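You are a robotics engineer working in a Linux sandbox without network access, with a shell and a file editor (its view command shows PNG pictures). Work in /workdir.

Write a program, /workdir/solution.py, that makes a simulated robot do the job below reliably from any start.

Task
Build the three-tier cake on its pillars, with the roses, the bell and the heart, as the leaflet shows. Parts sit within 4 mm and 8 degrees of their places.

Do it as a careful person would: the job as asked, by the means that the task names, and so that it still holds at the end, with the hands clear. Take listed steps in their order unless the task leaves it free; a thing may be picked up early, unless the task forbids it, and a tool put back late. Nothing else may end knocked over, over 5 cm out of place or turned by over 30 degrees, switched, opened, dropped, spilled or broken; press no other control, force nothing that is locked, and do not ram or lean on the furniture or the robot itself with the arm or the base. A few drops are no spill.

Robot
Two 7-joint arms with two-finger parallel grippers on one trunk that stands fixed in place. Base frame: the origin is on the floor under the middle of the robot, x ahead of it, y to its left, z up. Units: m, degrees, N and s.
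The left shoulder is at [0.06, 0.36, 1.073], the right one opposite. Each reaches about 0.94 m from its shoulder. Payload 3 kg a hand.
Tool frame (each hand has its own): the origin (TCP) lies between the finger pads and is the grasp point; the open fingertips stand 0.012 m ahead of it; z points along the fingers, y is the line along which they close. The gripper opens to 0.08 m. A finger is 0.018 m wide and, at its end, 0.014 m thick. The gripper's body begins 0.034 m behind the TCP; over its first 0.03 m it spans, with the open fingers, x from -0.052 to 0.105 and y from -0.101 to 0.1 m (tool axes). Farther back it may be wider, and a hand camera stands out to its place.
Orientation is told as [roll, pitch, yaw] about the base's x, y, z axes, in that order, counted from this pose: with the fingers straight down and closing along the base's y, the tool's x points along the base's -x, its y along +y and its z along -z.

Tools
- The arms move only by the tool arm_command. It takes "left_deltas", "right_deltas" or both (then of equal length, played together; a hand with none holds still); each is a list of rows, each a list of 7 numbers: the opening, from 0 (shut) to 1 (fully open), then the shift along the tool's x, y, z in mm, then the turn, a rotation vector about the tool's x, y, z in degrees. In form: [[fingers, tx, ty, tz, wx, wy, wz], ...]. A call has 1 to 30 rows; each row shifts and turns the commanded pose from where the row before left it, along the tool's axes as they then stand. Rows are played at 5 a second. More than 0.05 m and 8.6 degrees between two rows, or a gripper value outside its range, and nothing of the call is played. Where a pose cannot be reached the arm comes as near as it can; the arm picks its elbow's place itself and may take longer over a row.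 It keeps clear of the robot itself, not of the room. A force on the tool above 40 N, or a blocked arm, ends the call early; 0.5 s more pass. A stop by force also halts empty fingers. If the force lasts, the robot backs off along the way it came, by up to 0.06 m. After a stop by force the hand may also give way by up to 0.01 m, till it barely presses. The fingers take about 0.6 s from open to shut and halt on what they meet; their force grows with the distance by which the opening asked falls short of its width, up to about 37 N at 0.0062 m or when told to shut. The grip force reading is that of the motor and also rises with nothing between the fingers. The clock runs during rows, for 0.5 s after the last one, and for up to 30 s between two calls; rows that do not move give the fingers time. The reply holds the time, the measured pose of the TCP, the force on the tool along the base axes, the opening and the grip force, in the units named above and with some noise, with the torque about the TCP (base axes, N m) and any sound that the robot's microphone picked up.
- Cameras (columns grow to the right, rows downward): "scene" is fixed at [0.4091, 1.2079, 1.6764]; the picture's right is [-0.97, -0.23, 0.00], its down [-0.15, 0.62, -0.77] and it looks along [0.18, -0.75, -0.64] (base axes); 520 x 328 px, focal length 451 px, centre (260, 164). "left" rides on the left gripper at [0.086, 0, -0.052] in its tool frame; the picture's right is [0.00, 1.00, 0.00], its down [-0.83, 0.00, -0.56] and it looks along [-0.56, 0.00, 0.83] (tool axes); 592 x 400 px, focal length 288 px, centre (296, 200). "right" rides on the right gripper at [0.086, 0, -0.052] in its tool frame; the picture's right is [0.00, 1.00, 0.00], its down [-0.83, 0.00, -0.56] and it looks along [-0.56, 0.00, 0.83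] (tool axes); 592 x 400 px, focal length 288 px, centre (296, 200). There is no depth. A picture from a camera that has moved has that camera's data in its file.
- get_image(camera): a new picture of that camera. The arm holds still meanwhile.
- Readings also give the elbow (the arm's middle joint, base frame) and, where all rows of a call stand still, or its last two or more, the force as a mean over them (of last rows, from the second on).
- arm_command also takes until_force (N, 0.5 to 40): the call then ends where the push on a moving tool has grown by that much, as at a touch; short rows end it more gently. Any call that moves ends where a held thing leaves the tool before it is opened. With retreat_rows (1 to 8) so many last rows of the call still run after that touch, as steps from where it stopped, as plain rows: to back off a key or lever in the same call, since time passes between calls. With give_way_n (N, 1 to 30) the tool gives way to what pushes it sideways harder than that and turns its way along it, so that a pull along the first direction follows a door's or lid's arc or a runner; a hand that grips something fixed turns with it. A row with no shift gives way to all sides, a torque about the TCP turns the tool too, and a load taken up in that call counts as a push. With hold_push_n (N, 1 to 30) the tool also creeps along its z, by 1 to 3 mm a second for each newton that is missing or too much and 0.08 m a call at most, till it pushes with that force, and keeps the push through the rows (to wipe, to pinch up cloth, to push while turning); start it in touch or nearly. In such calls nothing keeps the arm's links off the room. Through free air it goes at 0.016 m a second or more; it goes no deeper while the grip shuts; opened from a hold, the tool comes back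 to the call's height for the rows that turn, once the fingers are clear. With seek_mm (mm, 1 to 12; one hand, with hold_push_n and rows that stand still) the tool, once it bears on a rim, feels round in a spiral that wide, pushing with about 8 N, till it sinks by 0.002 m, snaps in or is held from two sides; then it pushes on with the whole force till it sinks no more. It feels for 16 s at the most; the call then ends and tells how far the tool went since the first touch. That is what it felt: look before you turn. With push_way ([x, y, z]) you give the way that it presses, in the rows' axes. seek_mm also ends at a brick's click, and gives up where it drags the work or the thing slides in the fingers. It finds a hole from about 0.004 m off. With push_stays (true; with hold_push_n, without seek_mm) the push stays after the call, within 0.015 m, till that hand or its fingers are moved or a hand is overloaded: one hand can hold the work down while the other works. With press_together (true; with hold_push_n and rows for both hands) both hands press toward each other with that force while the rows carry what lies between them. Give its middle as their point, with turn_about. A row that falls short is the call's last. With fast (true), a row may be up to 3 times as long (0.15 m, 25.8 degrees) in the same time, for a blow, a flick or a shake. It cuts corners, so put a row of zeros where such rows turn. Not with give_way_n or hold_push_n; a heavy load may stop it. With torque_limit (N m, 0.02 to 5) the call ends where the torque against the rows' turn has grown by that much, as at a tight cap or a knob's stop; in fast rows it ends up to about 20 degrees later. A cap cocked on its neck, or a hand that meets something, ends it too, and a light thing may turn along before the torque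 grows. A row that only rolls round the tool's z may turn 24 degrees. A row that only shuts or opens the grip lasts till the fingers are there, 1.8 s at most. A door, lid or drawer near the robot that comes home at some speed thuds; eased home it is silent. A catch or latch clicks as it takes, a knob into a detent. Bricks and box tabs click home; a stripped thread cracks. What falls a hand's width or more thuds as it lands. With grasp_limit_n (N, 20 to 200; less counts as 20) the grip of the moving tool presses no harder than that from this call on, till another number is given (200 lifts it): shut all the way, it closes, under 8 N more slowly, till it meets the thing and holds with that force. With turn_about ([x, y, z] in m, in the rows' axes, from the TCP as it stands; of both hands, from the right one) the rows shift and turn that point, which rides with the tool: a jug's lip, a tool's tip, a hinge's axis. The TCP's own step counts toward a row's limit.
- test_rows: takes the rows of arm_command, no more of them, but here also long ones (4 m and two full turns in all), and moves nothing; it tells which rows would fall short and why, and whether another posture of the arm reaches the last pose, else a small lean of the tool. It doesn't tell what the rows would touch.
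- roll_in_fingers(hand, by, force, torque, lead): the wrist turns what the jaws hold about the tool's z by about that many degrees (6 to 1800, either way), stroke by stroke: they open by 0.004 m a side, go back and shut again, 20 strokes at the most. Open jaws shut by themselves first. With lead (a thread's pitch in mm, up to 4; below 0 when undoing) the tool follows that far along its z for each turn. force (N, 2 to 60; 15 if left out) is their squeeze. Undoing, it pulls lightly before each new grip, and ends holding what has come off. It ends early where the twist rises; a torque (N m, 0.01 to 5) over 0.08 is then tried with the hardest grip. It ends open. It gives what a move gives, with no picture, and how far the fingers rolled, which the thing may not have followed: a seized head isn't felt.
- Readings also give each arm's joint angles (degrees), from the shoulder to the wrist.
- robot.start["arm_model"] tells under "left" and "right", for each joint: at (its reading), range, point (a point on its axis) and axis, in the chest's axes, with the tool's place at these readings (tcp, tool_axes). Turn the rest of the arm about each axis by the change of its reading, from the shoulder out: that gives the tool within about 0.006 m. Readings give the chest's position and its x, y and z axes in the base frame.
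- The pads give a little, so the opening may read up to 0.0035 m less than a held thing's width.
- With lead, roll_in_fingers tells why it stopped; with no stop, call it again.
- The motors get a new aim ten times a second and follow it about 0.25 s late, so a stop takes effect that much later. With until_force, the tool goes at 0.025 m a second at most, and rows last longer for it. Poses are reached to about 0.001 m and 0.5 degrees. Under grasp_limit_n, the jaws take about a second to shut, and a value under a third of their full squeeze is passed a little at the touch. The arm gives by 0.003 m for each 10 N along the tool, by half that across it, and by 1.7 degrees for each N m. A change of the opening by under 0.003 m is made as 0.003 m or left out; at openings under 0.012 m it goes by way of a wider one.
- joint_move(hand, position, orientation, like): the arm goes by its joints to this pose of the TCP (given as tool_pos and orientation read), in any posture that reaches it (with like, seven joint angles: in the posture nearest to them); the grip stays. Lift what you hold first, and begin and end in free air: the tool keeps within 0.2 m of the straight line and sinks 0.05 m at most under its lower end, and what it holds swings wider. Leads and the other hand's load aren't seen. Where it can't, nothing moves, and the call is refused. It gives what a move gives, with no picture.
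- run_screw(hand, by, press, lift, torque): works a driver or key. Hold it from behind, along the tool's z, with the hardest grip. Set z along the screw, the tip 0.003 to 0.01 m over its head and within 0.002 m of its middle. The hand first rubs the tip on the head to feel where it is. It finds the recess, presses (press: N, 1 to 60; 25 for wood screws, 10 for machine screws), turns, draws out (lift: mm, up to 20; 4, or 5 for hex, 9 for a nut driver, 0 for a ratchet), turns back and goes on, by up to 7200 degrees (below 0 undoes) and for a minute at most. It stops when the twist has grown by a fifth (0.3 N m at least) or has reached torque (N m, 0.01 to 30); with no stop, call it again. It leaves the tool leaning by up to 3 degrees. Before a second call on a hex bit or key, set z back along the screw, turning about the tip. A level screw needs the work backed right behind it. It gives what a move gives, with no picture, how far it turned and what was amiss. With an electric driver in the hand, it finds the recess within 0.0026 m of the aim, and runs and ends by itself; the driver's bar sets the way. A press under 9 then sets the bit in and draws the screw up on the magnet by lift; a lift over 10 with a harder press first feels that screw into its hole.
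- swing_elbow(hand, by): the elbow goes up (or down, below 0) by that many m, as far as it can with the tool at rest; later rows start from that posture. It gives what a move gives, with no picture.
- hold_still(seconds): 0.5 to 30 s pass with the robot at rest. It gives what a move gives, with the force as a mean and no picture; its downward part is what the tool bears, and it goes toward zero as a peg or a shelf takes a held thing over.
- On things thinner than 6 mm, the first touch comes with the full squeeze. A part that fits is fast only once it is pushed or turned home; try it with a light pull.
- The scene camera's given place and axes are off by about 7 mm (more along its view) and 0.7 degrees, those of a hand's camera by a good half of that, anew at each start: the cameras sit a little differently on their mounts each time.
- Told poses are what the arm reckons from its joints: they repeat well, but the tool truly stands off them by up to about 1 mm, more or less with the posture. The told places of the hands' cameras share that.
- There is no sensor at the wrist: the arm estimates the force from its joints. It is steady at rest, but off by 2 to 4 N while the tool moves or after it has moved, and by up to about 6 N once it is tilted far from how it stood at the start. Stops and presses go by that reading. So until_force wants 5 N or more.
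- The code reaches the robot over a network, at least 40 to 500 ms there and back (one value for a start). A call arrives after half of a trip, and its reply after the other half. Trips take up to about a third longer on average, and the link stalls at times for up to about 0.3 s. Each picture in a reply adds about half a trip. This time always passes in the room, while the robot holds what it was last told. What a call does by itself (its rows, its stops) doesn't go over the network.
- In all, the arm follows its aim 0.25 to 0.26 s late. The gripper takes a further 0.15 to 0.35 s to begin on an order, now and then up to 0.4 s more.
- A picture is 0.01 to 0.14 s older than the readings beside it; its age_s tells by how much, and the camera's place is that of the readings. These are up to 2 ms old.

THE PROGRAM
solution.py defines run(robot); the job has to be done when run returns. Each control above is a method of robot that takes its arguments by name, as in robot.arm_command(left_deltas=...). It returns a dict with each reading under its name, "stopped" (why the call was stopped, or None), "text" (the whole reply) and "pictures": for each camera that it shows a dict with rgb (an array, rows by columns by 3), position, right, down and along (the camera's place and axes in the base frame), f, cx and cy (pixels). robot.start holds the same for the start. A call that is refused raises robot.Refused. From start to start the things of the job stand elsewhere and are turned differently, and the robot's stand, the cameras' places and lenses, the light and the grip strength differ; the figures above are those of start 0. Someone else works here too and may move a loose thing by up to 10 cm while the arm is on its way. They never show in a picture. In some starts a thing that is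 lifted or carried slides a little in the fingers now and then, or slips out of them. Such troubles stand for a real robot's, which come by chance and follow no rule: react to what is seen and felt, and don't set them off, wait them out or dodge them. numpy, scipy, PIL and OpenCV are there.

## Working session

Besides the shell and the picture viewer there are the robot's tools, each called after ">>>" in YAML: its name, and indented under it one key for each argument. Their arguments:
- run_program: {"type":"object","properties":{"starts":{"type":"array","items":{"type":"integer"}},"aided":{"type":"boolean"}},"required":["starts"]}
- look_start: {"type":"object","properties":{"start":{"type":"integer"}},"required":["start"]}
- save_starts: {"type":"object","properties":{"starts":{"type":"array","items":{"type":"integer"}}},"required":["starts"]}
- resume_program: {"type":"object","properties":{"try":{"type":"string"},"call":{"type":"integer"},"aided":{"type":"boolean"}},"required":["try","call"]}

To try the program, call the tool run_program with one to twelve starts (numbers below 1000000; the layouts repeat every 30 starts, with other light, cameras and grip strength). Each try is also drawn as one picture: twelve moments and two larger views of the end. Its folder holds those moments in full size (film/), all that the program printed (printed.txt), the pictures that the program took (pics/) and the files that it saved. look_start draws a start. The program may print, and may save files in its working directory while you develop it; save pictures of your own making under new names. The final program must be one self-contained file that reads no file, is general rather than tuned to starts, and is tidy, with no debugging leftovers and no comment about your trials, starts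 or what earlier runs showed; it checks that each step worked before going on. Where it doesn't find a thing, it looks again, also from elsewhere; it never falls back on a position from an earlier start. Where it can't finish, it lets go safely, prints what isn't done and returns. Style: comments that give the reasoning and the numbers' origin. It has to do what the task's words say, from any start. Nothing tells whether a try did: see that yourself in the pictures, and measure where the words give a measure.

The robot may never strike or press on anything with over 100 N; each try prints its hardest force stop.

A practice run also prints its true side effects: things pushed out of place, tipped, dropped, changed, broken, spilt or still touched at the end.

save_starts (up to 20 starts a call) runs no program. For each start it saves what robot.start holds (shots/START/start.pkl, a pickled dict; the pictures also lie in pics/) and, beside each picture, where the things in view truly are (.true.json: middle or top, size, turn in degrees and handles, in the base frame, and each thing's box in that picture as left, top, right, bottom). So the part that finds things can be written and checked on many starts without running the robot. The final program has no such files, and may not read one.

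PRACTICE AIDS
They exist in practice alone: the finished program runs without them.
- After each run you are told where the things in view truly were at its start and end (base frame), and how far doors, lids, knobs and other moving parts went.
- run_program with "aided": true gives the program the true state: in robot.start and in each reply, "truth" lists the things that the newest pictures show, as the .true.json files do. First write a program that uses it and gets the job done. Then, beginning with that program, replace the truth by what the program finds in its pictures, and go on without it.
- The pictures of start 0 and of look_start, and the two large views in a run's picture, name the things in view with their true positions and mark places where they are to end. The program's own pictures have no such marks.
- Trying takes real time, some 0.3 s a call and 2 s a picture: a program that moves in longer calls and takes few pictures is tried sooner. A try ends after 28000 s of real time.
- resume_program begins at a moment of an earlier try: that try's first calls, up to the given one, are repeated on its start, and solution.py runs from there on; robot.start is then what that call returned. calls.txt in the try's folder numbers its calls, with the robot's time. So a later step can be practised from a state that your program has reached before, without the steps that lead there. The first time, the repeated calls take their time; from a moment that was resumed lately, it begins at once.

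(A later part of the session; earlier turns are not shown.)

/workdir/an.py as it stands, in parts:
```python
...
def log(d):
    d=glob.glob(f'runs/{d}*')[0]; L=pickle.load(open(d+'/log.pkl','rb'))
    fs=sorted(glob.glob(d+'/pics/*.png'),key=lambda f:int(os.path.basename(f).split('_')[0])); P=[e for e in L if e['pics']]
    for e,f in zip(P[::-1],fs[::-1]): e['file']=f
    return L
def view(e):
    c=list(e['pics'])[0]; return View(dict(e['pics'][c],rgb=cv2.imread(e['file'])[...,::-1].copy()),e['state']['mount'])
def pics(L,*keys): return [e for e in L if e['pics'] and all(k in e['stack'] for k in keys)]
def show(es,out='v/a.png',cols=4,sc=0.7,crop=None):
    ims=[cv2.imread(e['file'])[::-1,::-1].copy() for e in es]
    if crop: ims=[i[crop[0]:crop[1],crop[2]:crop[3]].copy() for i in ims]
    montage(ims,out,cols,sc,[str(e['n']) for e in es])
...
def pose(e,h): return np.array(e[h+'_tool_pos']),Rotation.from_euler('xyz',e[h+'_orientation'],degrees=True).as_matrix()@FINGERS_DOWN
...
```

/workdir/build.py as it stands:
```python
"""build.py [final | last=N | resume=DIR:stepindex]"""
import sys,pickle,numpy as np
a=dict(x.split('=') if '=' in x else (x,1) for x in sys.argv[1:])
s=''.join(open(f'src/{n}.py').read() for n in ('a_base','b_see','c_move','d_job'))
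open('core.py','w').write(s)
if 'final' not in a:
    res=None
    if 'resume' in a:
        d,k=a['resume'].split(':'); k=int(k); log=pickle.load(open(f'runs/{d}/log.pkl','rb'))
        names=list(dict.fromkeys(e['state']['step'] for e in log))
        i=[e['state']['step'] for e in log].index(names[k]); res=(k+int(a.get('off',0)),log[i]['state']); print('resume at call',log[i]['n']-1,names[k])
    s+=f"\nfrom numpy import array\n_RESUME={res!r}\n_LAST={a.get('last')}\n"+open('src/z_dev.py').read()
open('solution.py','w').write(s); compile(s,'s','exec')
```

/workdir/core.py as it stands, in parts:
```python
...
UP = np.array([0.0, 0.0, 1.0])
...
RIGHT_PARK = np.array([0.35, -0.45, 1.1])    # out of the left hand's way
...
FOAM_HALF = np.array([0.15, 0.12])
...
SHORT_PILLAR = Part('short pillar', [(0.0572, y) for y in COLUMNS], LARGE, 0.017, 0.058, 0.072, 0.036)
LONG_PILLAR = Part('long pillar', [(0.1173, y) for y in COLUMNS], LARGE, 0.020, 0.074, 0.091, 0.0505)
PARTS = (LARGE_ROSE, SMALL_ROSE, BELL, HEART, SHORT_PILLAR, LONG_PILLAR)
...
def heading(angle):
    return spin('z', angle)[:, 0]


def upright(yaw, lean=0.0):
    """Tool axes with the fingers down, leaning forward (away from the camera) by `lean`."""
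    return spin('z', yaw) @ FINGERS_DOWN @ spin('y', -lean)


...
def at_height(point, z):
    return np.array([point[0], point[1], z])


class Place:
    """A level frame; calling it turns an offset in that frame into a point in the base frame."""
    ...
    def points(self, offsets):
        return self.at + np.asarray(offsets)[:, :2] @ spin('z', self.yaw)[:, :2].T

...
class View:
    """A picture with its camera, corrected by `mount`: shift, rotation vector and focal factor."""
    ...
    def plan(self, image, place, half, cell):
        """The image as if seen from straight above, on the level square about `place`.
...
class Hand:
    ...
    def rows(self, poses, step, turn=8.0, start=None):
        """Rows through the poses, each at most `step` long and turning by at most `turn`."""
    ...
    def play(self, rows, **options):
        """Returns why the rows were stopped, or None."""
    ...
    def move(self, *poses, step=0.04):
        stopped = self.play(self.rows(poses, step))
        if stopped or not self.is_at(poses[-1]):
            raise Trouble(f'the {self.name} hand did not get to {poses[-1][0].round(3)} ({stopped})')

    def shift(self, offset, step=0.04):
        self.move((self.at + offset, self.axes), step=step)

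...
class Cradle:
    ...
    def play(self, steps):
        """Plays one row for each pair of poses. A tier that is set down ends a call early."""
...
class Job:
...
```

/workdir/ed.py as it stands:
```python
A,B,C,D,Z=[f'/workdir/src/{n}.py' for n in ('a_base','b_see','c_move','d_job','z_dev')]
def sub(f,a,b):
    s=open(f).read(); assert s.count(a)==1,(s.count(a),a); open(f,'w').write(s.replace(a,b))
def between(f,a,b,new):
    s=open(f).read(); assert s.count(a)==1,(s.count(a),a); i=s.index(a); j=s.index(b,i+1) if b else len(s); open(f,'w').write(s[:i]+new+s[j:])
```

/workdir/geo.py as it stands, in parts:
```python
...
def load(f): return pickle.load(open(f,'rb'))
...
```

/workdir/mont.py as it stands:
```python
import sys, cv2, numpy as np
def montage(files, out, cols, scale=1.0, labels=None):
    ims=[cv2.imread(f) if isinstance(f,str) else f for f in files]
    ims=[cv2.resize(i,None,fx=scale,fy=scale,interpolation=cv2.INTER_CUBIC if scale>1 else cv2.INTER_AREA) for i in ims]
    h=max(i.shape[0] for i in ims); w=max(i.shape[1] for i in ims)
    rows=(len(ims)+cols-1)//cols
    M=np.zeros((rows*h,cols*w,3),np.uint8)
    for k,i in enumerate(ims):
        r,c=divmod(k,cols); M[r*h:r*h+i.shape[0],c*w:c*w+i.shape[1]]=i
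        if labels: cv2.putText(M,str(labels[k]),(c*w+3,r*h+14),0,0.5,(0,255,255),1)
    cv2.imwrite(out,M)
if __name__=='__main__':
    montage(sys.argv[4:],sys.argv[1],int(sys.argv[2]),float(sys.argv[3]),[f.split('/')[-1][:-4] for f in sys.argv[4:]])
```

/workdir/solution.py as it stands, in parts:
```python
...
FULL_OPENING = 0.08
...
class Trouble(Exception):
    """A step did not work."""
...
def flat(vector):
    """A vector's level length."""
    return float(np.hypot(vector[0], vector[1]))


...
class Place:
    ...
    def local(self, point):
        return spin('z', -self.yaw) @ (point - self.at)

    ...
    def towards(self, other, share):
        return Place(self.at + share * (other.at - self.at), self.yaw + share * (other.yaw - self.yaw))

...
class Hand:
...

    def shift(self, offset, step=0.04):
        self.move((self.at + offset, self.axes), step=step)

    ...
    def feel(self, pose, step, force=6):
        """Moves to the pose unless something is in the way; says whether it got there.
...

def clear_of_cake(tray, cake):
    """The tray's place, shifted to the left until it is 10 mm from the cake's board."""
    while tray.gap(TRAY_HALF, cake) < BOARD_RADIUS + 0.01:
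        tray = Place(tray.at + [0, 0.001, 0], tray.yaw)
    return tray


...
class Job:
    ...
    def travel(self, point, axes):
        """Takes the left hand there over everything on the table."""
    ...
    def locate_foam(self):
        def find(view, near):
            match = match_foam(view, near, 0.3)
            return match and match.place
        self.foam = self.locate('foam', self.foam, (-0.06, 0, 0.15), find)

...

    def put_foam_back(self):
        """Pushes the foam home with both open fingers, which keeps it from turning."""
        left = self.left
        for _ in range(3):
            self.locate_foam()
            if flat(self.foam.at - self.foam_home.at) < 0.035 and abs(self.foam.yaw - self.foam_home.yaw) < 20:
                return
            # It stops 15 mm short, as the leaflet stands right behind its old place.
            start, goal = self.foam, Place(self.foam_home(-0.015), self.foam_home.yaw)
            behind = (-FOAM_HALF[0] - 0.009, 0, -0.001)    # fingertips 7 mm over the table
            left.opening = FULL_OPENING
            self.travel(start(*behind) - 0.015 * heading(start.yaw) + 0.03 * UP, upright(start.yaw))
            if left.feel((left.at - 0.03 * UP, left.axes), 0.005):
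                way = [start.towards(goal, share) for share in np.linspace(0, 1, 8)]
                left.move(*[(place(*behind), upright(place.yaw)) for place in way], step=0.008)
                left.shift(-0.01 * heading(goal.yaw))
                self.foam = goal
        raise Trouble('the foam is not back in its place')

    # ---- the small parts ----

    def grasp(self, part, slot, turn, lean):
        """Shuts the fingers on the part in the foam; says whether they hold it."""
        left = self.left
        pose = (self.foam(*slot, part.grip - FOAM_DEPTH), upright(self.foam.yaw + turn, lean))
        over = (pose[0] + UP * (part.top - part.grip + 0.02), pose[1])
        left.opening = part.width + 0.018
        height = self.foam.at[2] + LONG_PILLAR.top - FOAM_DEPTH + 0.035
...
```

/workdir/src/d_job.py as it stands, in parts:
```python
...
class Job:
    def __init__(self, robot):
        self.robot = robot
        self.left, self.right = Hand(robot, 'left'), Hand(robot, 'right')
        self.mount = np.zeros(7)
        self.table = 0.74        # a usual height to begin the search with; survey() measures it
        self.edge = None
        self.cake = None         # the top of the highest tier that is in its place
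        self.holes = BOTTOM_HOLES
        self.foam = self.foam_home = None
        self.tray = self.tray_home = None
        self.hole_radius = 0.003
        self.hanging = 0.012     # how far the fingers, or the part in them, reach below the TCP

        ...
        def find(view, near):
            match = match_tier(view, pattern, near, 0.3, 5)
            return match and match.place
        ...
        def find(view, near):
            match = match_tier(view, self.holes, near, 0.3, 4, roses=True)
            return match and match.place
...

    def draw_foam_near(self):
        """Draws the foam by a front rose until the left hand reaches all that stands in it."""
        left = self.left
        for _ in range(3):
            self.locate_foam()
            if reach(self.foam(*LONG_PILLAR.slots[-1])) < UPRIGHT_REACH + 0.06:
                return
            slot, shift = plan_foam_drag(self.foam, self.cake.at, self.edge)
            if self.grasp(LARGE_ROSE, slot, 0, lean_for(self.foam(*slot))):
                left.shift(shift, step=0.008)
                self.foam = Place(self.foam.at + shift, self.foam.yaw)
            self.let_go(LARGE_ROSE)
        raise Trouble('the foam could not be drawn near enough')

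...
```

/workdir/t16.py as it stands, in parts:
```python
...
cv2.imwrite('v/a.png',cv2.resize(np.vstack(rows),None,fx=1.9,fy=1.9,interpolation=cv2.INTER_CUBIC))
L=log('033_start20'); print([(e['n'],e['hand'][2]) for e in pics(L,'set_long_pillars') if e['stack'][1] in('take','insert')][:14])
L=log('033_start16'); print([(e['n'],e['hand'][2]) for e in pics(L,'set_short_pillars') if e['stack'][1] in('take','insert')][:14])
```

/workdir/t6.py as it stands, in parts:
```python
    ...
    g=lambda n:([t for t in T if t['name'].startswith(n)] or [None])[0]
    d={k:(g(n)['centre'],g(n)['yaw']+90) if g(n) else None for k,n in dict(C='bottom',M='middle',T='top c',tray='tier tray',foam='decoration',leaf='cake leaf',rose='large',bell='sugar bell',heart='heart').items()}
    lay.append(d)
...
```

View /workdir/runs/033_start25/film.png

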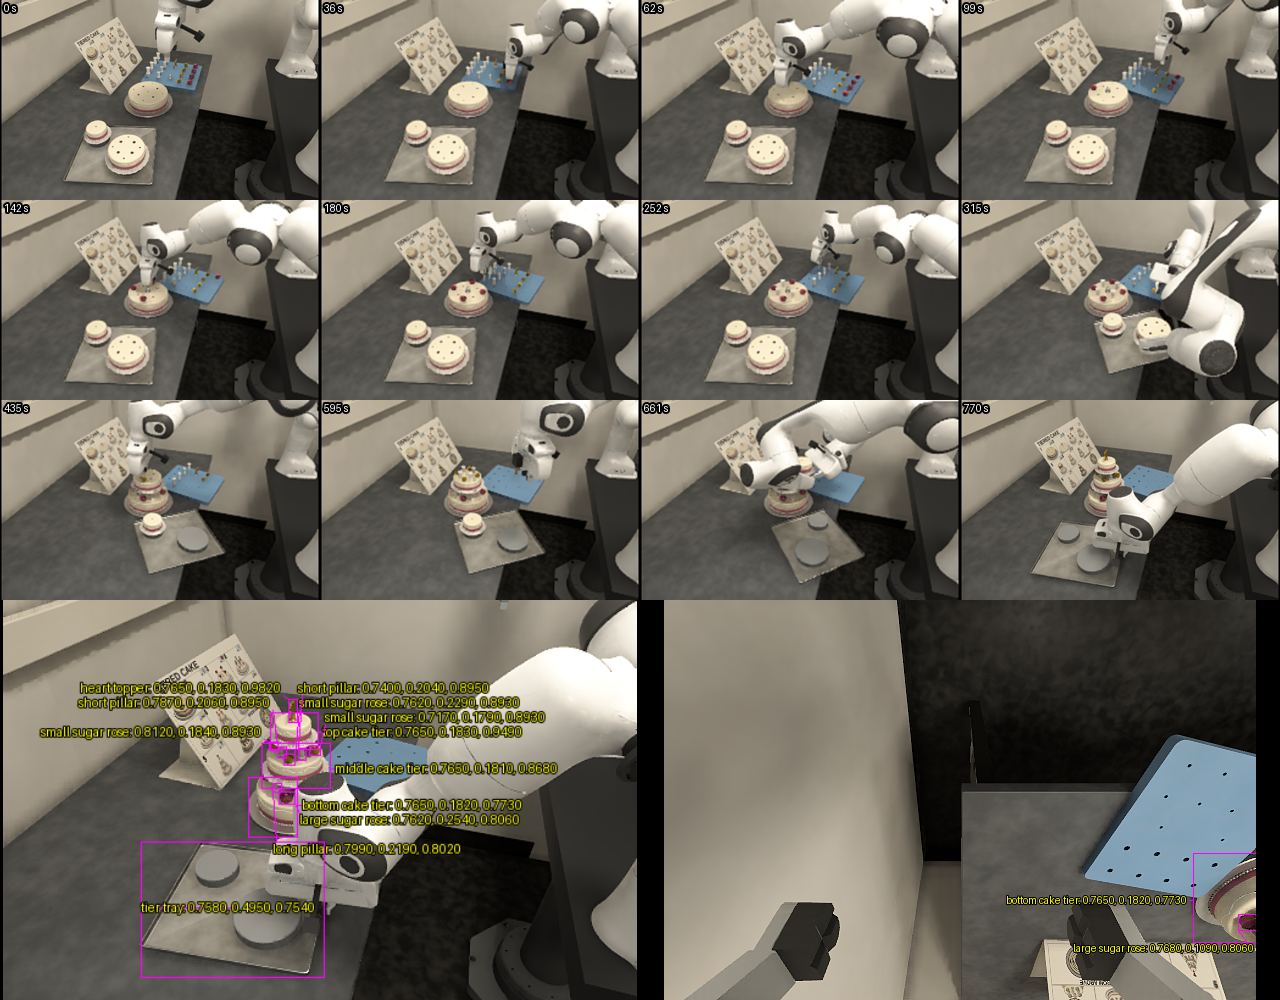

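```bash
cd /workdir && python3 - <<'E'
from an import *
L=log('033_start16')
es=[e for e in pics(L) if e['n']>494]
for e in es: print(e['n'],e['stack'][2],[(t['name'][:6],t['centre'],t['yaw'],t['tilt']) for t in e['truth'] if t['name'] in('tier tray','bottom cake tier','decoration board')],[(n,e['state'][n][0].round(3)[:2],round(e['state'][n][1])) for n in (('tray',) if 'tray' in e['stack'][2] else ('foam',))])
print(e['state']['tray_home'],e['state']['foam_home'])
show(es,cols=4,sc=0.55)
print([ (e['n'],e['text'][e['text'].find('sound'):][:80]) for e in L if 'sound' in e.get('text','')])
E
```

```text
496 locate_tray [('bottom', [0.742, 0.187, 0.773], -83.0, 0)] [('tray', array([0.577, 0.42 ]), -42)]
504 locate_tray [('bottom', [0.786, 0.158, 0.773], -96.0, 0)] [('tray', array([0.746, 0.556]), 10)]
506 locate_tray [('bottom', [0.786, 0.158, 0.773], -96.0, 0)] [('tray', array([0.746, 0.556]), 10)]
514 locate_tray [('bottom', [0.786, 0.158, 0.773], -96.0, 0)] [('tray', array([0.746, 0.556]), 10)]
516 locate_foam [('bottom', [0.786, 0.158, 0.773], -96.0, 0)] [('foam', array([ 0.587, -0.04 ]), -12)]
522 locate_foam [('bottom', [0.786, 0.159, 0.773], -95.0, 0)] [('foam', array([ 0.713, -0.136]), 2)]
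524 locate_foam [('bottom', [0.786, 0.159, 0.773], -95.0, 0)] [('foam', array([ 0.713, -0.136]), 2)]
530 locate_foam [('bottom', [0.786, 0.159, 0.773], -95.0, 0)] [('foam', array([ 0.713, -0.136]), 2)]
532 locate_foam [('bottom', [0.786, 0.159, 0.773], -95.0, 0)] [('foam', array([ 0.713, -0.136]), 2)]
(array([0.7458, 0.5557, 0.7526]), 10.4) (array([ 0.728 , -0.1356,  0.7606]), 1.671534675442045)
[]
```

View /workdir/v/a.png

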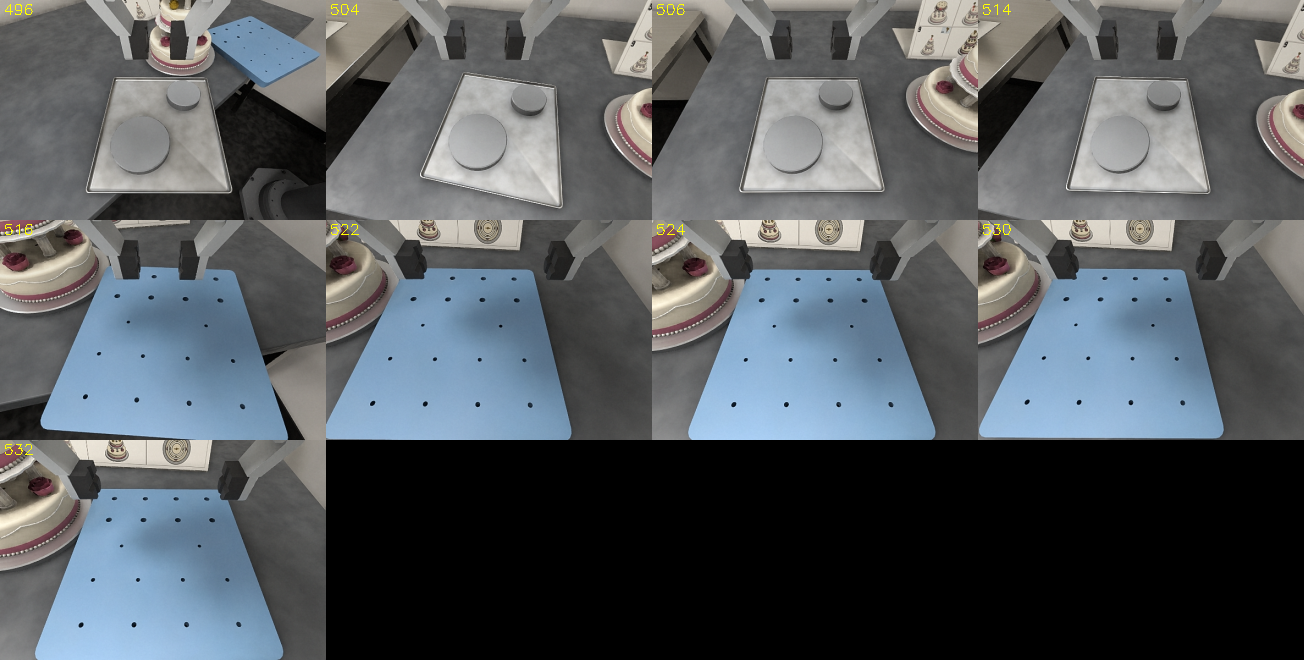

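```bash
cd /workdir && python3 - <<'E'
from an import *
import glob
for s in (3,10,25):
    e=log(f'033_start{s}')[-1]; print(s,e['left_elbow'],e['left_wrist_torque'],[l for l in e['text'].split('\n') if not l.startswith(('left_','right_','chest'))])
ims=[cv2.imread(f'runs/033_start{s}/film.png')[600:1000,:640] for s in (3,10,19,17)]
cv2.imwrite('v/a.png',np.vstack([np.hstack(ims[:2]),np.hstack(ims[2:])]))
print(pickle.load(open('shots/0/start.pkl','rb'))['arm_model']['left'])
E
sed -n 1,60p kin.py
```

```text
3 [0.0552, 0.059, 1.199] [0.1, 0.08, 0.16] ['clock: 744.4', "left joints allow a turn about the tool's z of: [280.0, -130.0]", 'stops so far: 1, the hardest at 40 N', 'stopped in row 6 (left hand): the force on the tool passed its limit at 40 N (the readings are from after the stop); the commanded pose is now the measured one']
10 [0.2279, 0.55, 1.2779] [0.28, 0.04, 0.06] ['clock: 766.9', "left joints allow a turn about the tool's z of: [130.0, -220.0]", 'stops so far: 1, the hardest at 40 N', 'stopped in row 19 (left hand): the force on the tool passed its limit at 40 N (the readings are from after the stop); the commanded pose is now the measured one']
25 [0.264, 0.5379, 1.255] [-0.12, -0.36, -0.07] ['clock: 770.3', "left joints allow a turn about the tool's z of: [150.0, -200.0]", 'stops so far: 1, the hardest at 40 N', 'stopped in row 27 (left hand): the force on the tool passed its limit at 40 N (the readings are from after the stop); the commanded pose is now the measured one']
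{'at': [6.33, 7.05, 4.62, 119.67, -0.75, 53.37, 11.35], 'range': [[-164.0, 164.0], [-99.0, 99.0], [-164.0, 164.0], [6.0, 174.0], [-164.0, 164.0], [-33.0, 179.0], [-209.0, 119.0]], 'point': [[0.06, 0.36, 0.0], [0.06, 0.36, 0.0], [0.0986, 0.3557, 0.3136], [0.1789, 0.3401, 0.3035], [0.5294, 0.2709, 0.1402], [0.5294, 0.2709, 0.1402], [0.6155, 0.2536, 0.0331]], 'axis': [[0.0, 0.0, -1.0], [0.1103, 0.9939, 0.0], [-0.122, 0.0135, -0.9924], [0.1894, 0.9819, -0.0099], [-0.7862, 0.1576, 0.5976], [0.197, 0.9804, 0.0005], [0.0011, -0.0008, 1.0]], 'slides': [False, False, False, False, False, False, False], 'tcp': [0.6154, 0.2537, -0.0669], 'tool_axes': [[-1.0, 0.0002, 0.0011], [0.0002, 1.0, 0.0008], [-0.0011, 0.0008, -1.0]]}
import numpy as np,pickle
from scipy.spatial.transform import Rotation as Rot
from scipy.optimize import least_squares
from lib0 import ori,axes
M=pickle.load(open('shots/0/start.pkl','rb'))['arm_model']
CH=np.array([0,0,1.073])
def fk(n,q,pts=False):
    m=M[n]; R=np.eye(3); t=np.zeros(3); P=[]
    for a,p,qi,q0 in zip(m['axis'],m['point'],q,m['at']):
        a=np.array(a);p=np.array(p); P.append(R@p+t+CH)
        Q=Rot.from_rotvec(a/np.linalg.norm(a)*(qi-q0),degrees=True).as_matrix()
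        t=t+R@(p-Q@p); R=R@Q
    A=np.array(m['tool_axes']).T
    if pts: return P
    return R@m['tcp']+t+CH,R@A
def ik(n,p,R,q0,w=1e-4,center=0):
    lo,hi=np.array(M[n]['range']).T
    def f(q):
        a,B=fk(n,q); return np.r_[(a-p)*10,Rot.from_matrix(B.T@R).as_rotvec(),w*(q-q0)/57,center*((q-(lo+hi)/2)/((hi-lo)/2))**4]
    r=least_squares(f,np.clip(q0,lo+1,hi-1),bounds=(lo,hi)); return r.x,np.linalg.norm(r.fun[:6])
def sols(n,p,R,k=25):
    lo,hi=np.array(M[n]['range']).T; out=[]; rng=np.random.default_rng(0)
    for i in range(k):
        q,e=ik(n,np.array(p),R,lo+(hi-lo)*rng.uniform(0.15,0.85,7),0,0.01)
        if e<3e-3 and not any(np.abs(q-o).max()<12 for o in out): out.append(q)
    for q in sorted(out,key=lambda q:-min((q-lo).min(),(hi-q).min())):
        P=fk(n,q,True); print('   ',q.round().astype(int).tolist(),'margin',round(min((q-lo).min(),(hi-q).min())),'elbow',P[3].round(2),'wrist',P[4].round(2))
if __name__=='__main__':
    for s in (1,-1):
        for name,p,z,x in [('pinch',[0.52,0.55,0.776],[1,0,0],[0,s,0]),('mid',[0.65,0.2,0.87],[1,0,0],[0,s,0]),('top',[0.73,0.255,0.95],[0,-1,0],[s,0,0])]:
            print(name,s); sols('left',p,axes(z,x),14)
```

View /workdir/v/a.png

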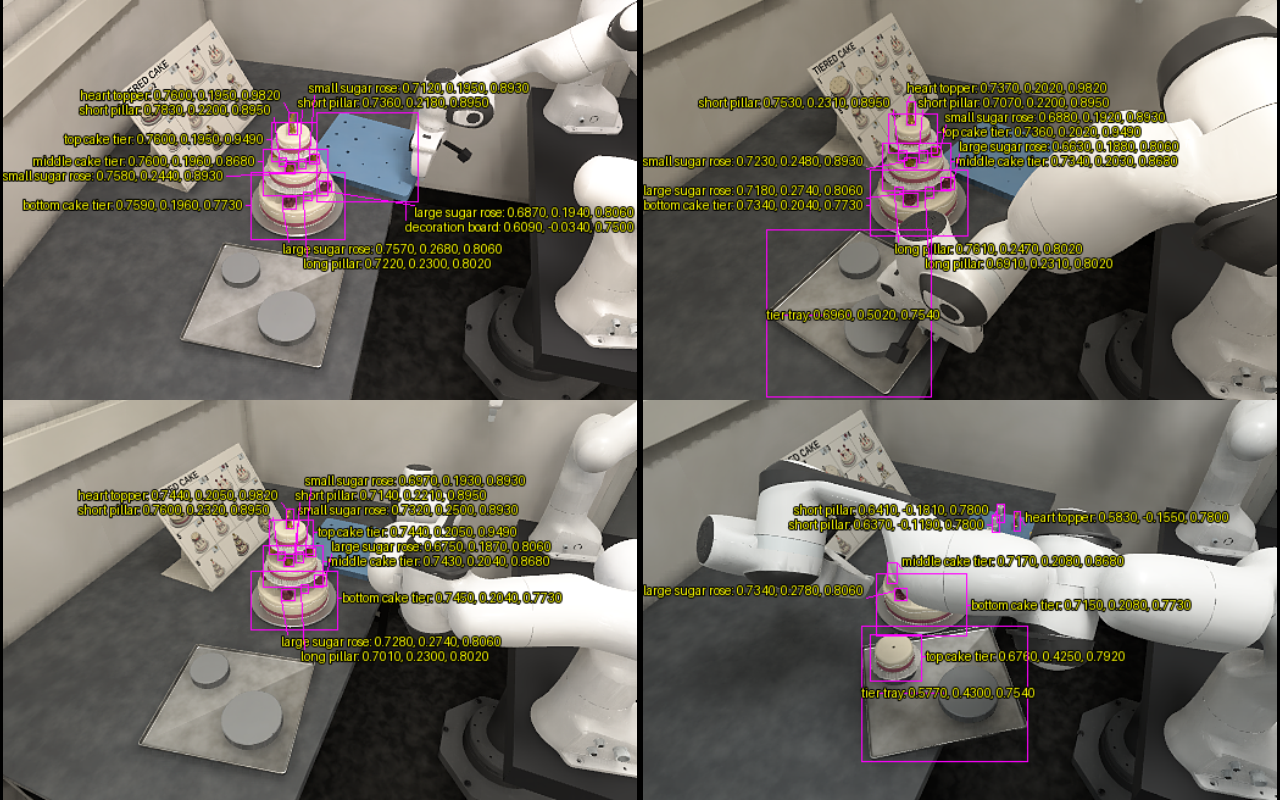

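```bash
cd /workdir && python3 build.py final && cat core.py > solution.py && cat >> solution.py <<'E'

def run(robot):
    j=Job(robot); left=j.left
    def foam():
        T=robot.get_image(camera='scene')['truth']; r=[t for t in T if t['name']=='large sugar rose']; r.sort(key=lambda t:-t['centre'][1]); yaw=r[0]['yaw']+90
        s=[t for t in T if t['name']=='long pillar']; s.sort(key=lambda t:-t['centre'][1]); d=np.subtract(s[0]['centre'],r[0]['centre']); yaw=np.degrees(np.arctan2(d[1],d[0]))
        p=Place(at_height(r[0]['centre'],0.76),yaw); return Place(p(0.116,-0.093),yaw)
    f=foam(); j.right.move((RIGHT_PARK, upright(0)))
    print(f.at.round(3),round(f.yaw))
    left.move((f(-0.088,0,0.2),upright(f.yaw)),(f(-0.088,0,0.02),upright(f.yaw)))
    for push,d in ((6,[-0.04,0.0,0]),(10,[0,-0.04,0])):
        st=left.play(left.rows([(left.at-0.014*UP,left.axes)],0.003),until_force=5); print(left.at,left.force)
        st=left.play(left.rows([(left.at+d,left.axes)],0.006),hold_push_n=push); print(st,left.at,left.force)
        left.shift(0.008*UP); a=left.at; left.shift(0.1*UP); left.shift([-0.1,0,0]); g=foam(); print('top drag',(g.at-f.at).round(3),round(g.yaw-f.yaw)); f=g
        left.move((f(-0.088,0,0.2),upright(f.yaw)),(f(-0.088,0,0.02),upright(f.yaw)))
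    left.shift(0.1*UP)
    d=0.05*heading(f.yaw-35); b=(-0.159,0.065,-0.001)
    left.move((f(-0.17,0.065,0.1),upright(f.yaw)),(f(-0.17,0.065,-0.001),upright(f.yaw)),(f(*b),upright(f.yaw)),step=0.02)
    print(left.play(left.rows([(f(*b)+d,left.axes)],0.005)),left.force); left.shift([-0.01,0,0]); left.shift([-0.05,0,0.1])
    g=foam(); print('push',d.round(3),(g.at-f.at).round(3),round(g.yaw-f.yaw))
E
```

```text
(no output)
```

>>> run_program:
  starts: [0,16]
  aided: true

```text
start 0: the program crashed; ended at 11 s after 6 calls; force stops 0; side effects: tc rose1 is still touched; tc rose2 is still touched; picture: runs/034_start0/film.png
truly, at the start (base frame, m): bottom cake tier middle [0.716, 0.183, 0.773], turned -87.0 degrees; middle cake tier middle [0.647, 0.536, 0.794], turned -89.0 degrees; top cake tier middle [0.783, 0.438, 0.792], turned -89.0 degrees; large sugar rose middle [0.603, -0.013, 0.766], turned -89.0 degrees; small sugar rose middle [0.66, -0.011, 0.764], turned -89.0 degrees; short pillar middle [0.776, -0.008, 0.78], turned -89.0 degrees; long pillar middle [0.836, -0.007, 0.789], turned -89.0 degrees; large sugar rose middle [0.604, -0.075, 0.766], turned -89.0 degrees; small sugar rose middle [0.661, -0.073, 0.764], turned -89.0 degrees; short pillar middle [0.777, -0.07, 0.78], turned -89.0 degrees; long pillar middle [0.837, -0.069, 0.789], turned -89.0 degrees; large sugar rose middle [0.605, -0.137, 0.766], turned -89.0 degrees; small sugar rose middle [0.662, -0.135, 0.764], turned -89.0 degrees; short pillar middle [0.778, -0.132, 0.78], turned -89.0 degrees; long pillar middle [0.838, -0.131, 0.789], turned -89.0 degrees; large sugar rose middle [0.607, -0.199, 0.766], turned -89.0 degrees
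truly, at the end (base frame, m): bottom cake tier middle [0.716, 0.183, 0.773], turned -87.0 degrees; middle cake tier middle [0.647, 0.536, 0.794], turned -89.0 degrees; top cake tier middle [0.783, 0.438, 0.792], turned -89.0 degrees; large sugar rose middle [0.577, -0.012, 0.766], turned -89.0 degrees; small sugar rose middle [0.633, -0.01, 0.764], turned -89.0 degrees; short pillar middle [0.75, -0.008, 0.78], turned -89.0 degrees; long pillar middle [0.808, -0.007, 0.79], turned -89.0 degrees; large sugar rose middle [0.577, -0.075, 0.766], turned -82.0 degrees; small sugar rose middle [0.635, -0.072, 0.764], turned -89.0 degrees; short pillar middle [0.752, -0.07, 0.78], turned -89.0 degrees; long pillar middle [0.809, -0.069, 0.79], turned -89.0 degrees; large sugar rose middle [0.578, -0.135, 0.765], turned -89.0 degrees; short pillar middle [0.753, -0.132, 0.78], turned -89.0 degrees; long pillar middle [0.81, -0.131, 0.79], turned -89.0 degrees; large sugar rose middle [0.58, -0.198, 0.765], turned -89.0 degrees; small sugar rose middle [0.637, -0.196, 0.764], turned -89.0 degrees
[ 0.721 -0.103  0.76 ] 1
[ 0.634  -0.1055  0.7713] [-0.1 -0.7  0.6]
None [ 0.5979 -0.1041  0.7714] [7.9 2.1 6.6]
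Traceback (most recent call last):
  File "solution.py", line 1075, in run
    left.shift(0.008*UP); a=left.at; left.shift(0.1*UP); left.shift([-0.1,0,0]); g=foam(); print('top drag',(g.at-f.at).round(3),round(g.yaw-f.yaw)); f=g
    ~~~~~~~~~~^^^^^^^^^^
  File "solution.py", line 436, in shift
    self.move((self.at + offset, self.axes), step=step)
    ~~~~~~~~~^^^^^^^^^^^^^^^^^^^^^^^^^^^^^^^^^^^^^^^^^^
  File "solution.py", line 433, in move
    raise Trouble(f'the {self.name} hand did not get to {poses[-1][0].round(3)} ({stopped})')
<run_path>.Trouble: the left hand did not get to [ 0.598 -0.104  0.779] (None)

start 16: the program crashed; ended at 12 s after 6 calls; force stops 0; side effects: tc rose1 is still touched; picture: runs/034_start16/film.png
truly, at the start (base frame, m): bottom cake tier middle [0.742, 0.186, 0.773], turned -83.0 degrees; middle cake tier middle [0.685, 0.586, 0.794], turned -80.0 degrees; top cake tier middle [0.836, 0.512, 0.792], turned -80.0 degrees; large sugar rose middle [0.609, -0.046, 0.766], turned -88.0 degrees; small sugar rose middle [0.666, -0.044, 0.764], turned -88.0 degrees; short pillar middle [0.782, -0.041, 0.78], turned -88.0 degrees; long pillar middle [0.842, -0.039, 0.789], turned -88.0 degrees; large sugar rose middle [0.611, -0.108, 0.766], turned -88.0 degrees; small sugar rose middle [0.668, -0.106, 0.764], turned -88.0 degrees; short pillar middle [0.784, -0.103, 0.78], turned -88.0 degrees; long pillar middle [0.844, -0.101, 0.789], turned -88.0 degrees; large sugar rose middle [0.613, -0.17, 0.766], turned -88.0 degrees; small sugar rose middle [0.67, -0.168, 0.764], turned -88.0 degrees; short pillar middle [0.786, -0.164, 0.78], turned -88.0 degrees; long pillar middle [0.846, -0.163, 0.789], turned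 -88.0 degrees; large sugar rose middle [0.615, -0.232, 0.766], turned -88.0 degrees
truly, at the end (base frame, m): bottom cake tier middle [0.742, 0.186, 0.773], turned -83.0 degrees; middle cake tier middle [0.685, 0.586, 0.794], turned -80.0 degrees; top cake tier middle [0.836, 0.512, 0.792], turned -80.0 degrees; large sugar rose middle [0.582, -0.045, 0.766], turned -88.0 degrees; small sugar rose middle [0.638, -0.043, 0.764], turned -88.0 degrees; short pillar middle [0.754, -0.039, 0.78], turned -88.0 degrees; long pillar middle [0.812, -0.036, 0.79], turned -88.0 degrees; large sugar rose middle [0.582, -0.107, 0.766], turned -86.0 degrees; small sugar rose middle [0.64, -0.104, 0.764], turned -88.0 degrees; short pillar middle [0.756, -0.101, 0.78], turned -88.0 degrees; long pillar middle [0.814, -0.098, 0.79], turned -88.0 degrees; large sugar rose middle [0.584, -0.167, 0.766], turned -97.0 degrees; small sugar rose middle [0.642, -0.166, 0.764], turned -88.0 degrees; short pillar middle [0.758, -0.163, 0.78], turned -88.0 degrees; long pillar middle [0.816, -0.16, 0.79], turned -88.0 degrees; large sugar rose middle [0.586, -0.231, 0.766], turned -88.0 degrees
[ 0.728 -0.135  0.76 ] 2
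[ 0.64   -0.1386  0.7722] [ 1. -1.  0.]
None [ 0.6023 -0.1375  0.7722] [5.4 0.1 7. ]
Traceback (most recent call last):
  File "solution.py", line 1075, in run
    left.shift(0.008*UP); a=left.at; left.shift(0.1*UP); left.shift([-0.1,0,0]); g=foam(); print('top drag',(g.at-f.at).round(3),round(g.yaw-f.yaw)); f=g
    ~~~~~~~~~~^^^^^^^^^^
  File "solution.py", line 436, in shift
    self.move((self.at + offset, self.axes), step=step)
    ~~~~~~~~~^^^^^^^^^^^^^^^^^^^^^^^^^^^^^^^^^^^^^^^^^^
  File "solution.py", line 433, in move
    raise Trouble(f'the {self.name} hand did not get to {poses[-1][0].round(3)} ({stopped})')
<run_path>.Trouble: the left hand did not get to [ 0.602 -0.138  0.78 ] (None)
```

```bash
cd /workdir && python3 - <<'E'
from an import *
ims=[]
for s in (0,1,3,10,12,14,16,17,19,20,25):
    L=log(f'033_start{s}'); e=pics(L,'grasp','draw_foam_near')[0]; e=pics(L,'locate_foam','set_long_pillars' if s!=1 else 'draw_foam_near')[-1]; v=view(e); H=Place(*e['state']['foam_home'])
    e2=pics(L,'survey')[-1]
    e3=[x for x in pics(L,'survey') if 'locate' not in x['stack']][3]
    for ee in (e3,):
        v=View(view(ee).picture,e['state']['mount']); P=Place(at_height(H(0.15,0.1),0.74),0)
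        im,grid=v.plan(v.rgb,P,0.2,0.0015); im=im[::-1,::-1,::-1].copy()
        c=H.points(np.array([(1,1),(1,-1),(-1,-1),(-1,1)])*FOAM_HALF); px=np.c_[-(c[:,1]-P.at[1]),-(c[:,0]-P.at[0])]/0.0015+133
        cv2.polylines(im,[px.astype(np.int32)],True,(0,0,255),1); cv2.putText(im,str(s),(5,20),0,0.6,(0,255,255),2); ims.append(im)
ims.append(ims[0]*0)
cv2.imwrite('v/a.png',np.vstack([np.hstack(ims[i:i+4]) for i in (0,4,8)]))
E
```

```text
(no output)
```

View /workdir/v/a.png

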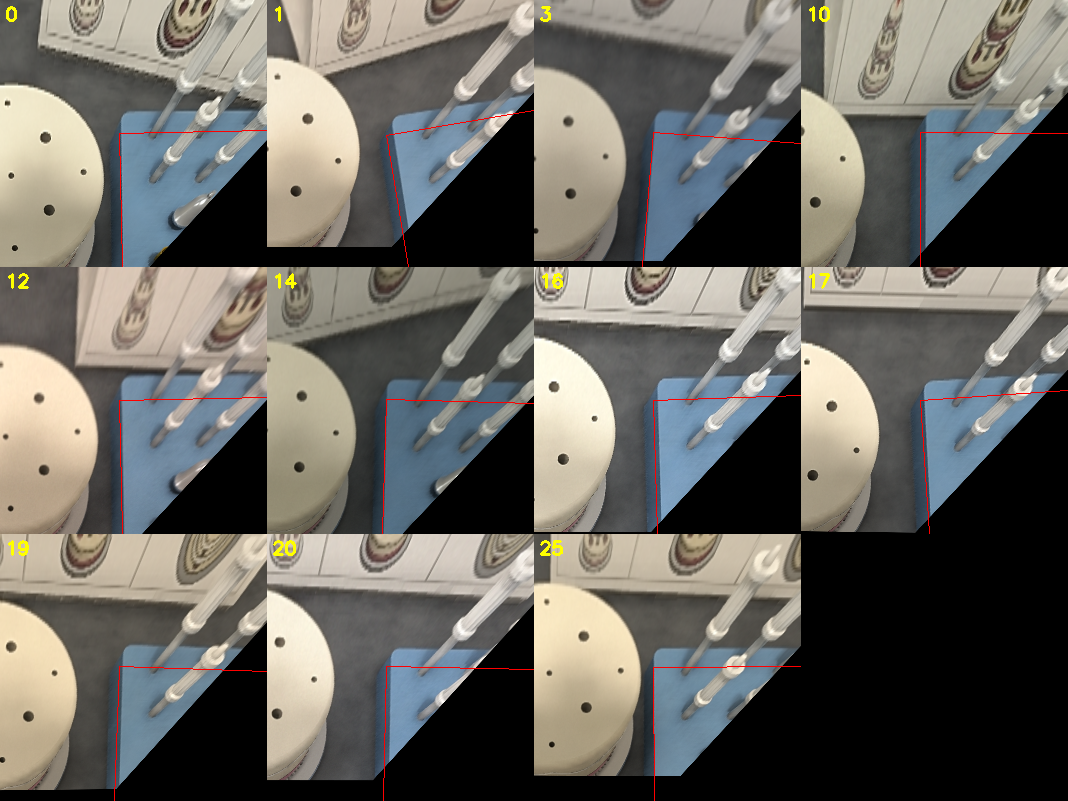

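```bash
cd /workdir && cat > e2.py <<'E'
from ed import *
between(D,"    def put_foam_back(self):","    # ---- the small parts","""    def put_foam_back(self):
        \"\"\"Pushes the foam home with both open fingers, which hold its turn.\"\"\"
        left, home = self.left, self.foam_home
        left.opening = FULL_OPENING
        for _ in range(4):
            self.locate_foam()
            start = self.foam
            print('foam', home.local(start.at).round(3), round(start.yaw - home.yaw))
            if flat(start.at - home.at) < 0.04 and abs(start.yaw - home.yaw) < 20:
                return
            way = plan_foam_push(start, home)
            # The line of the push should pass between the fingers and through the foam's middle.
            ahead, aside, _ = start.local(way[-1].at)
            behind = (-FOAM_HALF[0] - 0.009, np.clip(-FOAM_HALF[0] * aside / ahead, -0.04, 0.04), -0.001)
            self.travel(start(*behind) - 0.012 * heading(start.yaw) + 0.03 * UP, upright(start.yaw))
            if left.feel((left.at - 0.03 * UP, left.axes), 0.005):
                left.slide([(place(*behind), upright(place.yaw)) for place in way], 0.005)
                left.shift(-0.01 * heading(way[-1].yaw))
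                self.foam = way[-1]
        raise Trouble('the foam is not back in its place')

""")
sub(C,"def clear_of_cake(","""def plan_foam_push(start, home):
    \"\"\"Places for the foam on its way home. It will go only about 15 degrees aside from the way it
    points, so it is steered like a cart. The leaflet stands close behind its old place, so its far
    corners stop short of that.\"\"\"
    ahead, aside, _ = home.local(start.at) * -1
    bearing = np.degrees(np.arctan2(aside, max(ahead, 0.01)))
    steer = np.clip(bearing - np.clip(bearing, -15, 15), -20, 20)
    goal = Place(home(-0.008 - FOAM_HALF[1] * abs(np.sin(np.radians(steer / 2)))), home.yaw + steer / 2)
    way = [start.towards(goal, share) for share in np.linspace(0, 1, 13)]
    bend = 1.5 * (home.yaw + steer - (start.yaw + goal.yaw) / 2) * (steer != 0)
    return [Place(place.at, place.yaw + bend * np.sin(np.pi * i / 12)) for i, place in enumerate(way)]


def clear_of_cake(""")
sub(C,"    def shift(self, offset","""    def slide(self, poses, step):
        \"\"\"Moves with a thing that slides on the table. If that catches, goes on from where it is.\"\"\"
        for _ in range(3):
            if not self.play(self.rows(poses, step)):
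                break
            poses = poses[np.argmin([np.linalg.norm(pose[0] - self.at) for pose in poses]):]

    def shift(self, offset""")
E
python3 e2.py && python3 build.py last=2 && cat >> solution.py <<'E'

_s2=Job.steps
Job.steps=lambda s:_s2(s)+[('back',s.put_foam_back)]
E
```

```text
(no output)
```

>>> run_program:
  starts: [16,10,20]
  aided: true

```text
start 16: the program ran to its end; ended at 74 s after 45 calls; force stops 0; side effects: none; picture: runs/035_start16/film.png
truly, at the start (base frame, m): bottom cake tier middle [0.742, 0.186, 0.773], turned -83.0 degrees; middle cake tier middle [0.685, 0.586, 0.794], turned -80.0 degrees; top cake tier middle [0.836, 0.512, 0.792], turned -80.0 degrees; large sugar rose middle [0.609, -0.046, 0.766], turned -88.0 degrees; small sugar rose middle [0.666, -0.044, 0.764], turned -88.0 degrees; short pillar middle [0.782, -0.041, 0.78], turned -88.0 degrees; long pillar middle [0.842, -0.039, 0.789], turned -88.0 degrees; large sugar rose middle [0.611, -0.108, 0.766], turned -88.0 degrees; small sugar rose middle [0.668, -0.106, 0.764], turned -88.0 degrees; short pillar middle [0.784, -0.103, 0.78], turned -88.0 degrees; long pillar middle [0.844, -0.101, 0.789], turned -88.0 degrees; large sugar rose middle [0.613, -0.17, 0.766], turned -88.0 degrees; small sugar rose middle [0.67, -0.168, 0.764], turned -88.0 degrees; short pillar middle [0.786, -0.164, 0.78], turned -88.0 degrees; long pillar middle [0.846, -0.163, 0.789], turned -88.0 degrees; large sugar rose middle [0.615, -0.232, 0.766], turned -88.0 degrees
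truly, at the end (base frame, m): bottom cake tier middle [0.742, 0.186, 0.773], turned -83.0 degrees; middle cake tier middle [0.685, 0.586, 0.794], turned -80.0 degrees; top cake tier middle [0.836, 0.512, 0.792], turned -80.0 degrees; large sugar rose middle [0.605, -0.014, 0.765], turned -100.0 degrees; small sugar rose middle [0.661, -0.024, 0.764], turned -100.0 degrees; short pillar middle [0.776, -0.044, 0.78], turned -100.0 degrees; long pillar middle [0.832, -0.051, 0.789], turned -97.0 degrees; large sugar rose middle [0.594, -0.075, 0.765], turned -86.0 degrees; small sugar rose middle [0.651, -0.085, 0.764], turned -101.0 degrees; short pillar middle [0.765, -0.105, 0.78], turned -98.0 degrees; long pillar middle [0.824, -0.116, 0.789], turned -100.0 degrees; large sugar rose middle [0.583, -0.135, 0.765], turned -100.0 degrees; small sugar rose middle [0.639, -0.144, 0.764], turned -100.0 degrees; short pillar middle [0.754, -0.166, 0.78], turned -99.0 degrees; long pillar middle [0.814, -0.178, 0.79], turned -100.0 degrees; large sugar rose middle [0.572, -0.195, 0.765], turned -101.0 degrees
foam [-0.14  0.1   0.  ] -14
foam [-0.025  0.011  0.   ] -12
The cake is built.
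calls 45

start 10: the program ran to its end; ended at 73 s after 46 calls; force stops 0; side effects: none; picture: runs/035_start10/film.png
truly, at the start (base frame, m): bottom cake tier middle [0.734, 0.204, 0.773], turned -77.0 degrees; middle cake tier middle [0.672, 0.56, 0.794], turned -93.0 degrees; top cake tier middle [0.802, 0.453, 0.792], turned -93.0 degrees; large sugar rose middle [0.62, -0.045, 0.766], turned -90.0 degrees; small sugar rose middle [0.677, -0.045, 0.764], turned -90.0 degrees; short pillar middle [0.793, -0.045, 0.78], turned -90.0 degrees; long pillar middle [0.853, -0.046, 0.789], turned -90.0 degrees; large sugar rose middle [0.619, -0.107, 0.766], turned -90.0 degrees; small sugar rose middle [0.676, -0.107, 0.764], turned -90.0 degrees; short pillar middle [0.792, -0.107, 0.78], turned -90.0 degrees; long pillar middle [0.852, -0.108, 0.789], turned -90.0 degrees; large sugar rose middle [0.619, -0.169, 0.766], turned -90.0 degrees; small sugar rose middle [0.676, -0.169, 0.764], turned -90.0 degrees; short pillar middle [0.792, -0.169, 0.78], turned -90.0 degrees; long pillar middle [0.852, -0.17, 0.789], turned -90.0 degrees; large sugar rose middle [0.618, -0.231, 0.766], turned -90.0 degrees
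truly, at the end (base frame, m): bottom cake tier middle [0.734, 0.204, 0.773], turned -77.0 degrees; middle cake tier middle [0.672, 0.56, 0.794], turned -93.0 degrees; top cake tier middle [0.802, 0.453, 0.792], turned -93.0 degrees; large sugar rose middle [0.617, -0.011, 0.765], turned -102.0 degrees; small sugar rose middle [0.672, -0.024, 0.764], turned -102.0 degrees; short pillar middle [0.785, -0.047, 0.78], turned -101.0 degrees; long pillar middle [0.841, -0.056, 0.789], turned -104.0 degrees; large sugar rose middle [0.602, -0.072, 0.765], turned -88.0 degrees; small sugar rose middle [0.658, -0.082, 0.764], turned -102.0 degrees; short pillar middle [0.772, -0.108, 0.78], turned -101.0 degrees; long pillar middle [0.828, -0.117, 0.789], turned -104.0 degrees; large sugar rose middle [0.589, -0.131, 0.765], turned -102.0 degrees; small sugar rose middle [0.645, -0.144, 0.764], turned -103.0 degrees; short pillar middle [0.758, -0.169, 0.78], turned -102.0 degrees; long pillar middle [0.814, -0.178, 0.789], turned -103.0 degrees; large sugar rose middle [0.575, -0.193, 0.765], turned -102.0 degrees
foam [-0.151  0.103  0.   ] -12
foam [-0.026  0.012  0.   ] -12
The cake is built.
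calls 46

start 20: the program ran to its end; ended at 102 s after 59 calls; force stops 0; side effects: none; picture: runs/035_start20/film.png
truly, at the start (base frame, m): bottom cake tier middle [0.747, 0.235, 0.773], turned -92.0 degrees; middle cake tier middle [0.661, 0.569, 0.794], turned -86.0 degrees; top cake tier middle [0.802, 0.477, 0.792], turned -86.0 degrees; large sugar rose middle [0.582, -0.005, 0.766], turned -91.0 degrees; small sugar rose middle [0.639, -0.005, 0.764], turned -91.0 degrees; short pillar middle [0.755, -0.007, 0.78], turned -91.0 degrees; long pillar middle [0.815, -0.008, 0.789], turned -91.0 degrees; large sugar rose middle [0.581, -0.067, 0.766], turned -91.0 degrees; small sugar rose middle [0.638, -0.067, 0.764], turned -91.0 degrees; short pillar middle [0.754, -0.069, 0.78], turned -91.0 degrees; long pillar middle [0.814, -0.07, 0.789], turned -91.0 degrees; large sugar rose middle [0.58, -0.129, 0.766], turned -91.0 degrees; small sugar rose middle [0.637, -0.129, 0.764], turned -91.0 degrees; short pillar middle [0.753, -0.131, 0.78], turned -91.0 degrees; long pillar middle [0.813, -0.132, 0.789], turned -91.0 degrees; large sugar rose middle [0.579, -0.191, 0.766], turned -91.0 degrees
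truly, at the end (base frame, m): bottom cake tier middle [0.747, 0.235, 0.773], turned -92.0 degrees; middle cake tier middle [0.661, 0.569, 0.794], turned -86.0 degrees; top cake tier middle [0.802, 0.477, 0.792], turned -86.0 degrees; large sugar rose middle [0.608, 0.06, 0.765], turned -107.0 degrees; small sugar rose middle [0.662, 0.041, 0.764], turned -107.0 degrees; short pillar middle [0.772, 0.01, 0.78], turned -106.0 degrees; long pillar middle [0.828, -0.007, 0.789], turned -110.0 degrees; large sugar rose middle [0.589, 0.0, 0.766], turned -108.0 degrees; small sugar rose middle [0.643, -0.018, 0.764], turned -108.0 degrees; short pillar middle [0.755, -0.052, 0.78], turned -107.0 degrees; long pillar middle [0.813, -0.073, 0.79], turned -106.0 degrees; large sugar rose middle [0.571, -0.059, 0.765], turned -107.0 degrees; small sugar rose middle [0.626, -0.076, 0.764], turned -107.0 degrees; short pillar middle [0.736, -0.111, 0.78], turned -105.0 degrees; long pillar middle [0.796, -0.134, 0.789], turned -107.0 degrees; large sugar rose middle [0.552, -0.119, 0.765], turned -107.0 degrees
foam [-0.098  0.081  0.   ] 0
foam [-0.02   0.038  0.   ] -14
foam [-0.007  0.034  0.   ] -17
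The cake is built.
calls 59
```

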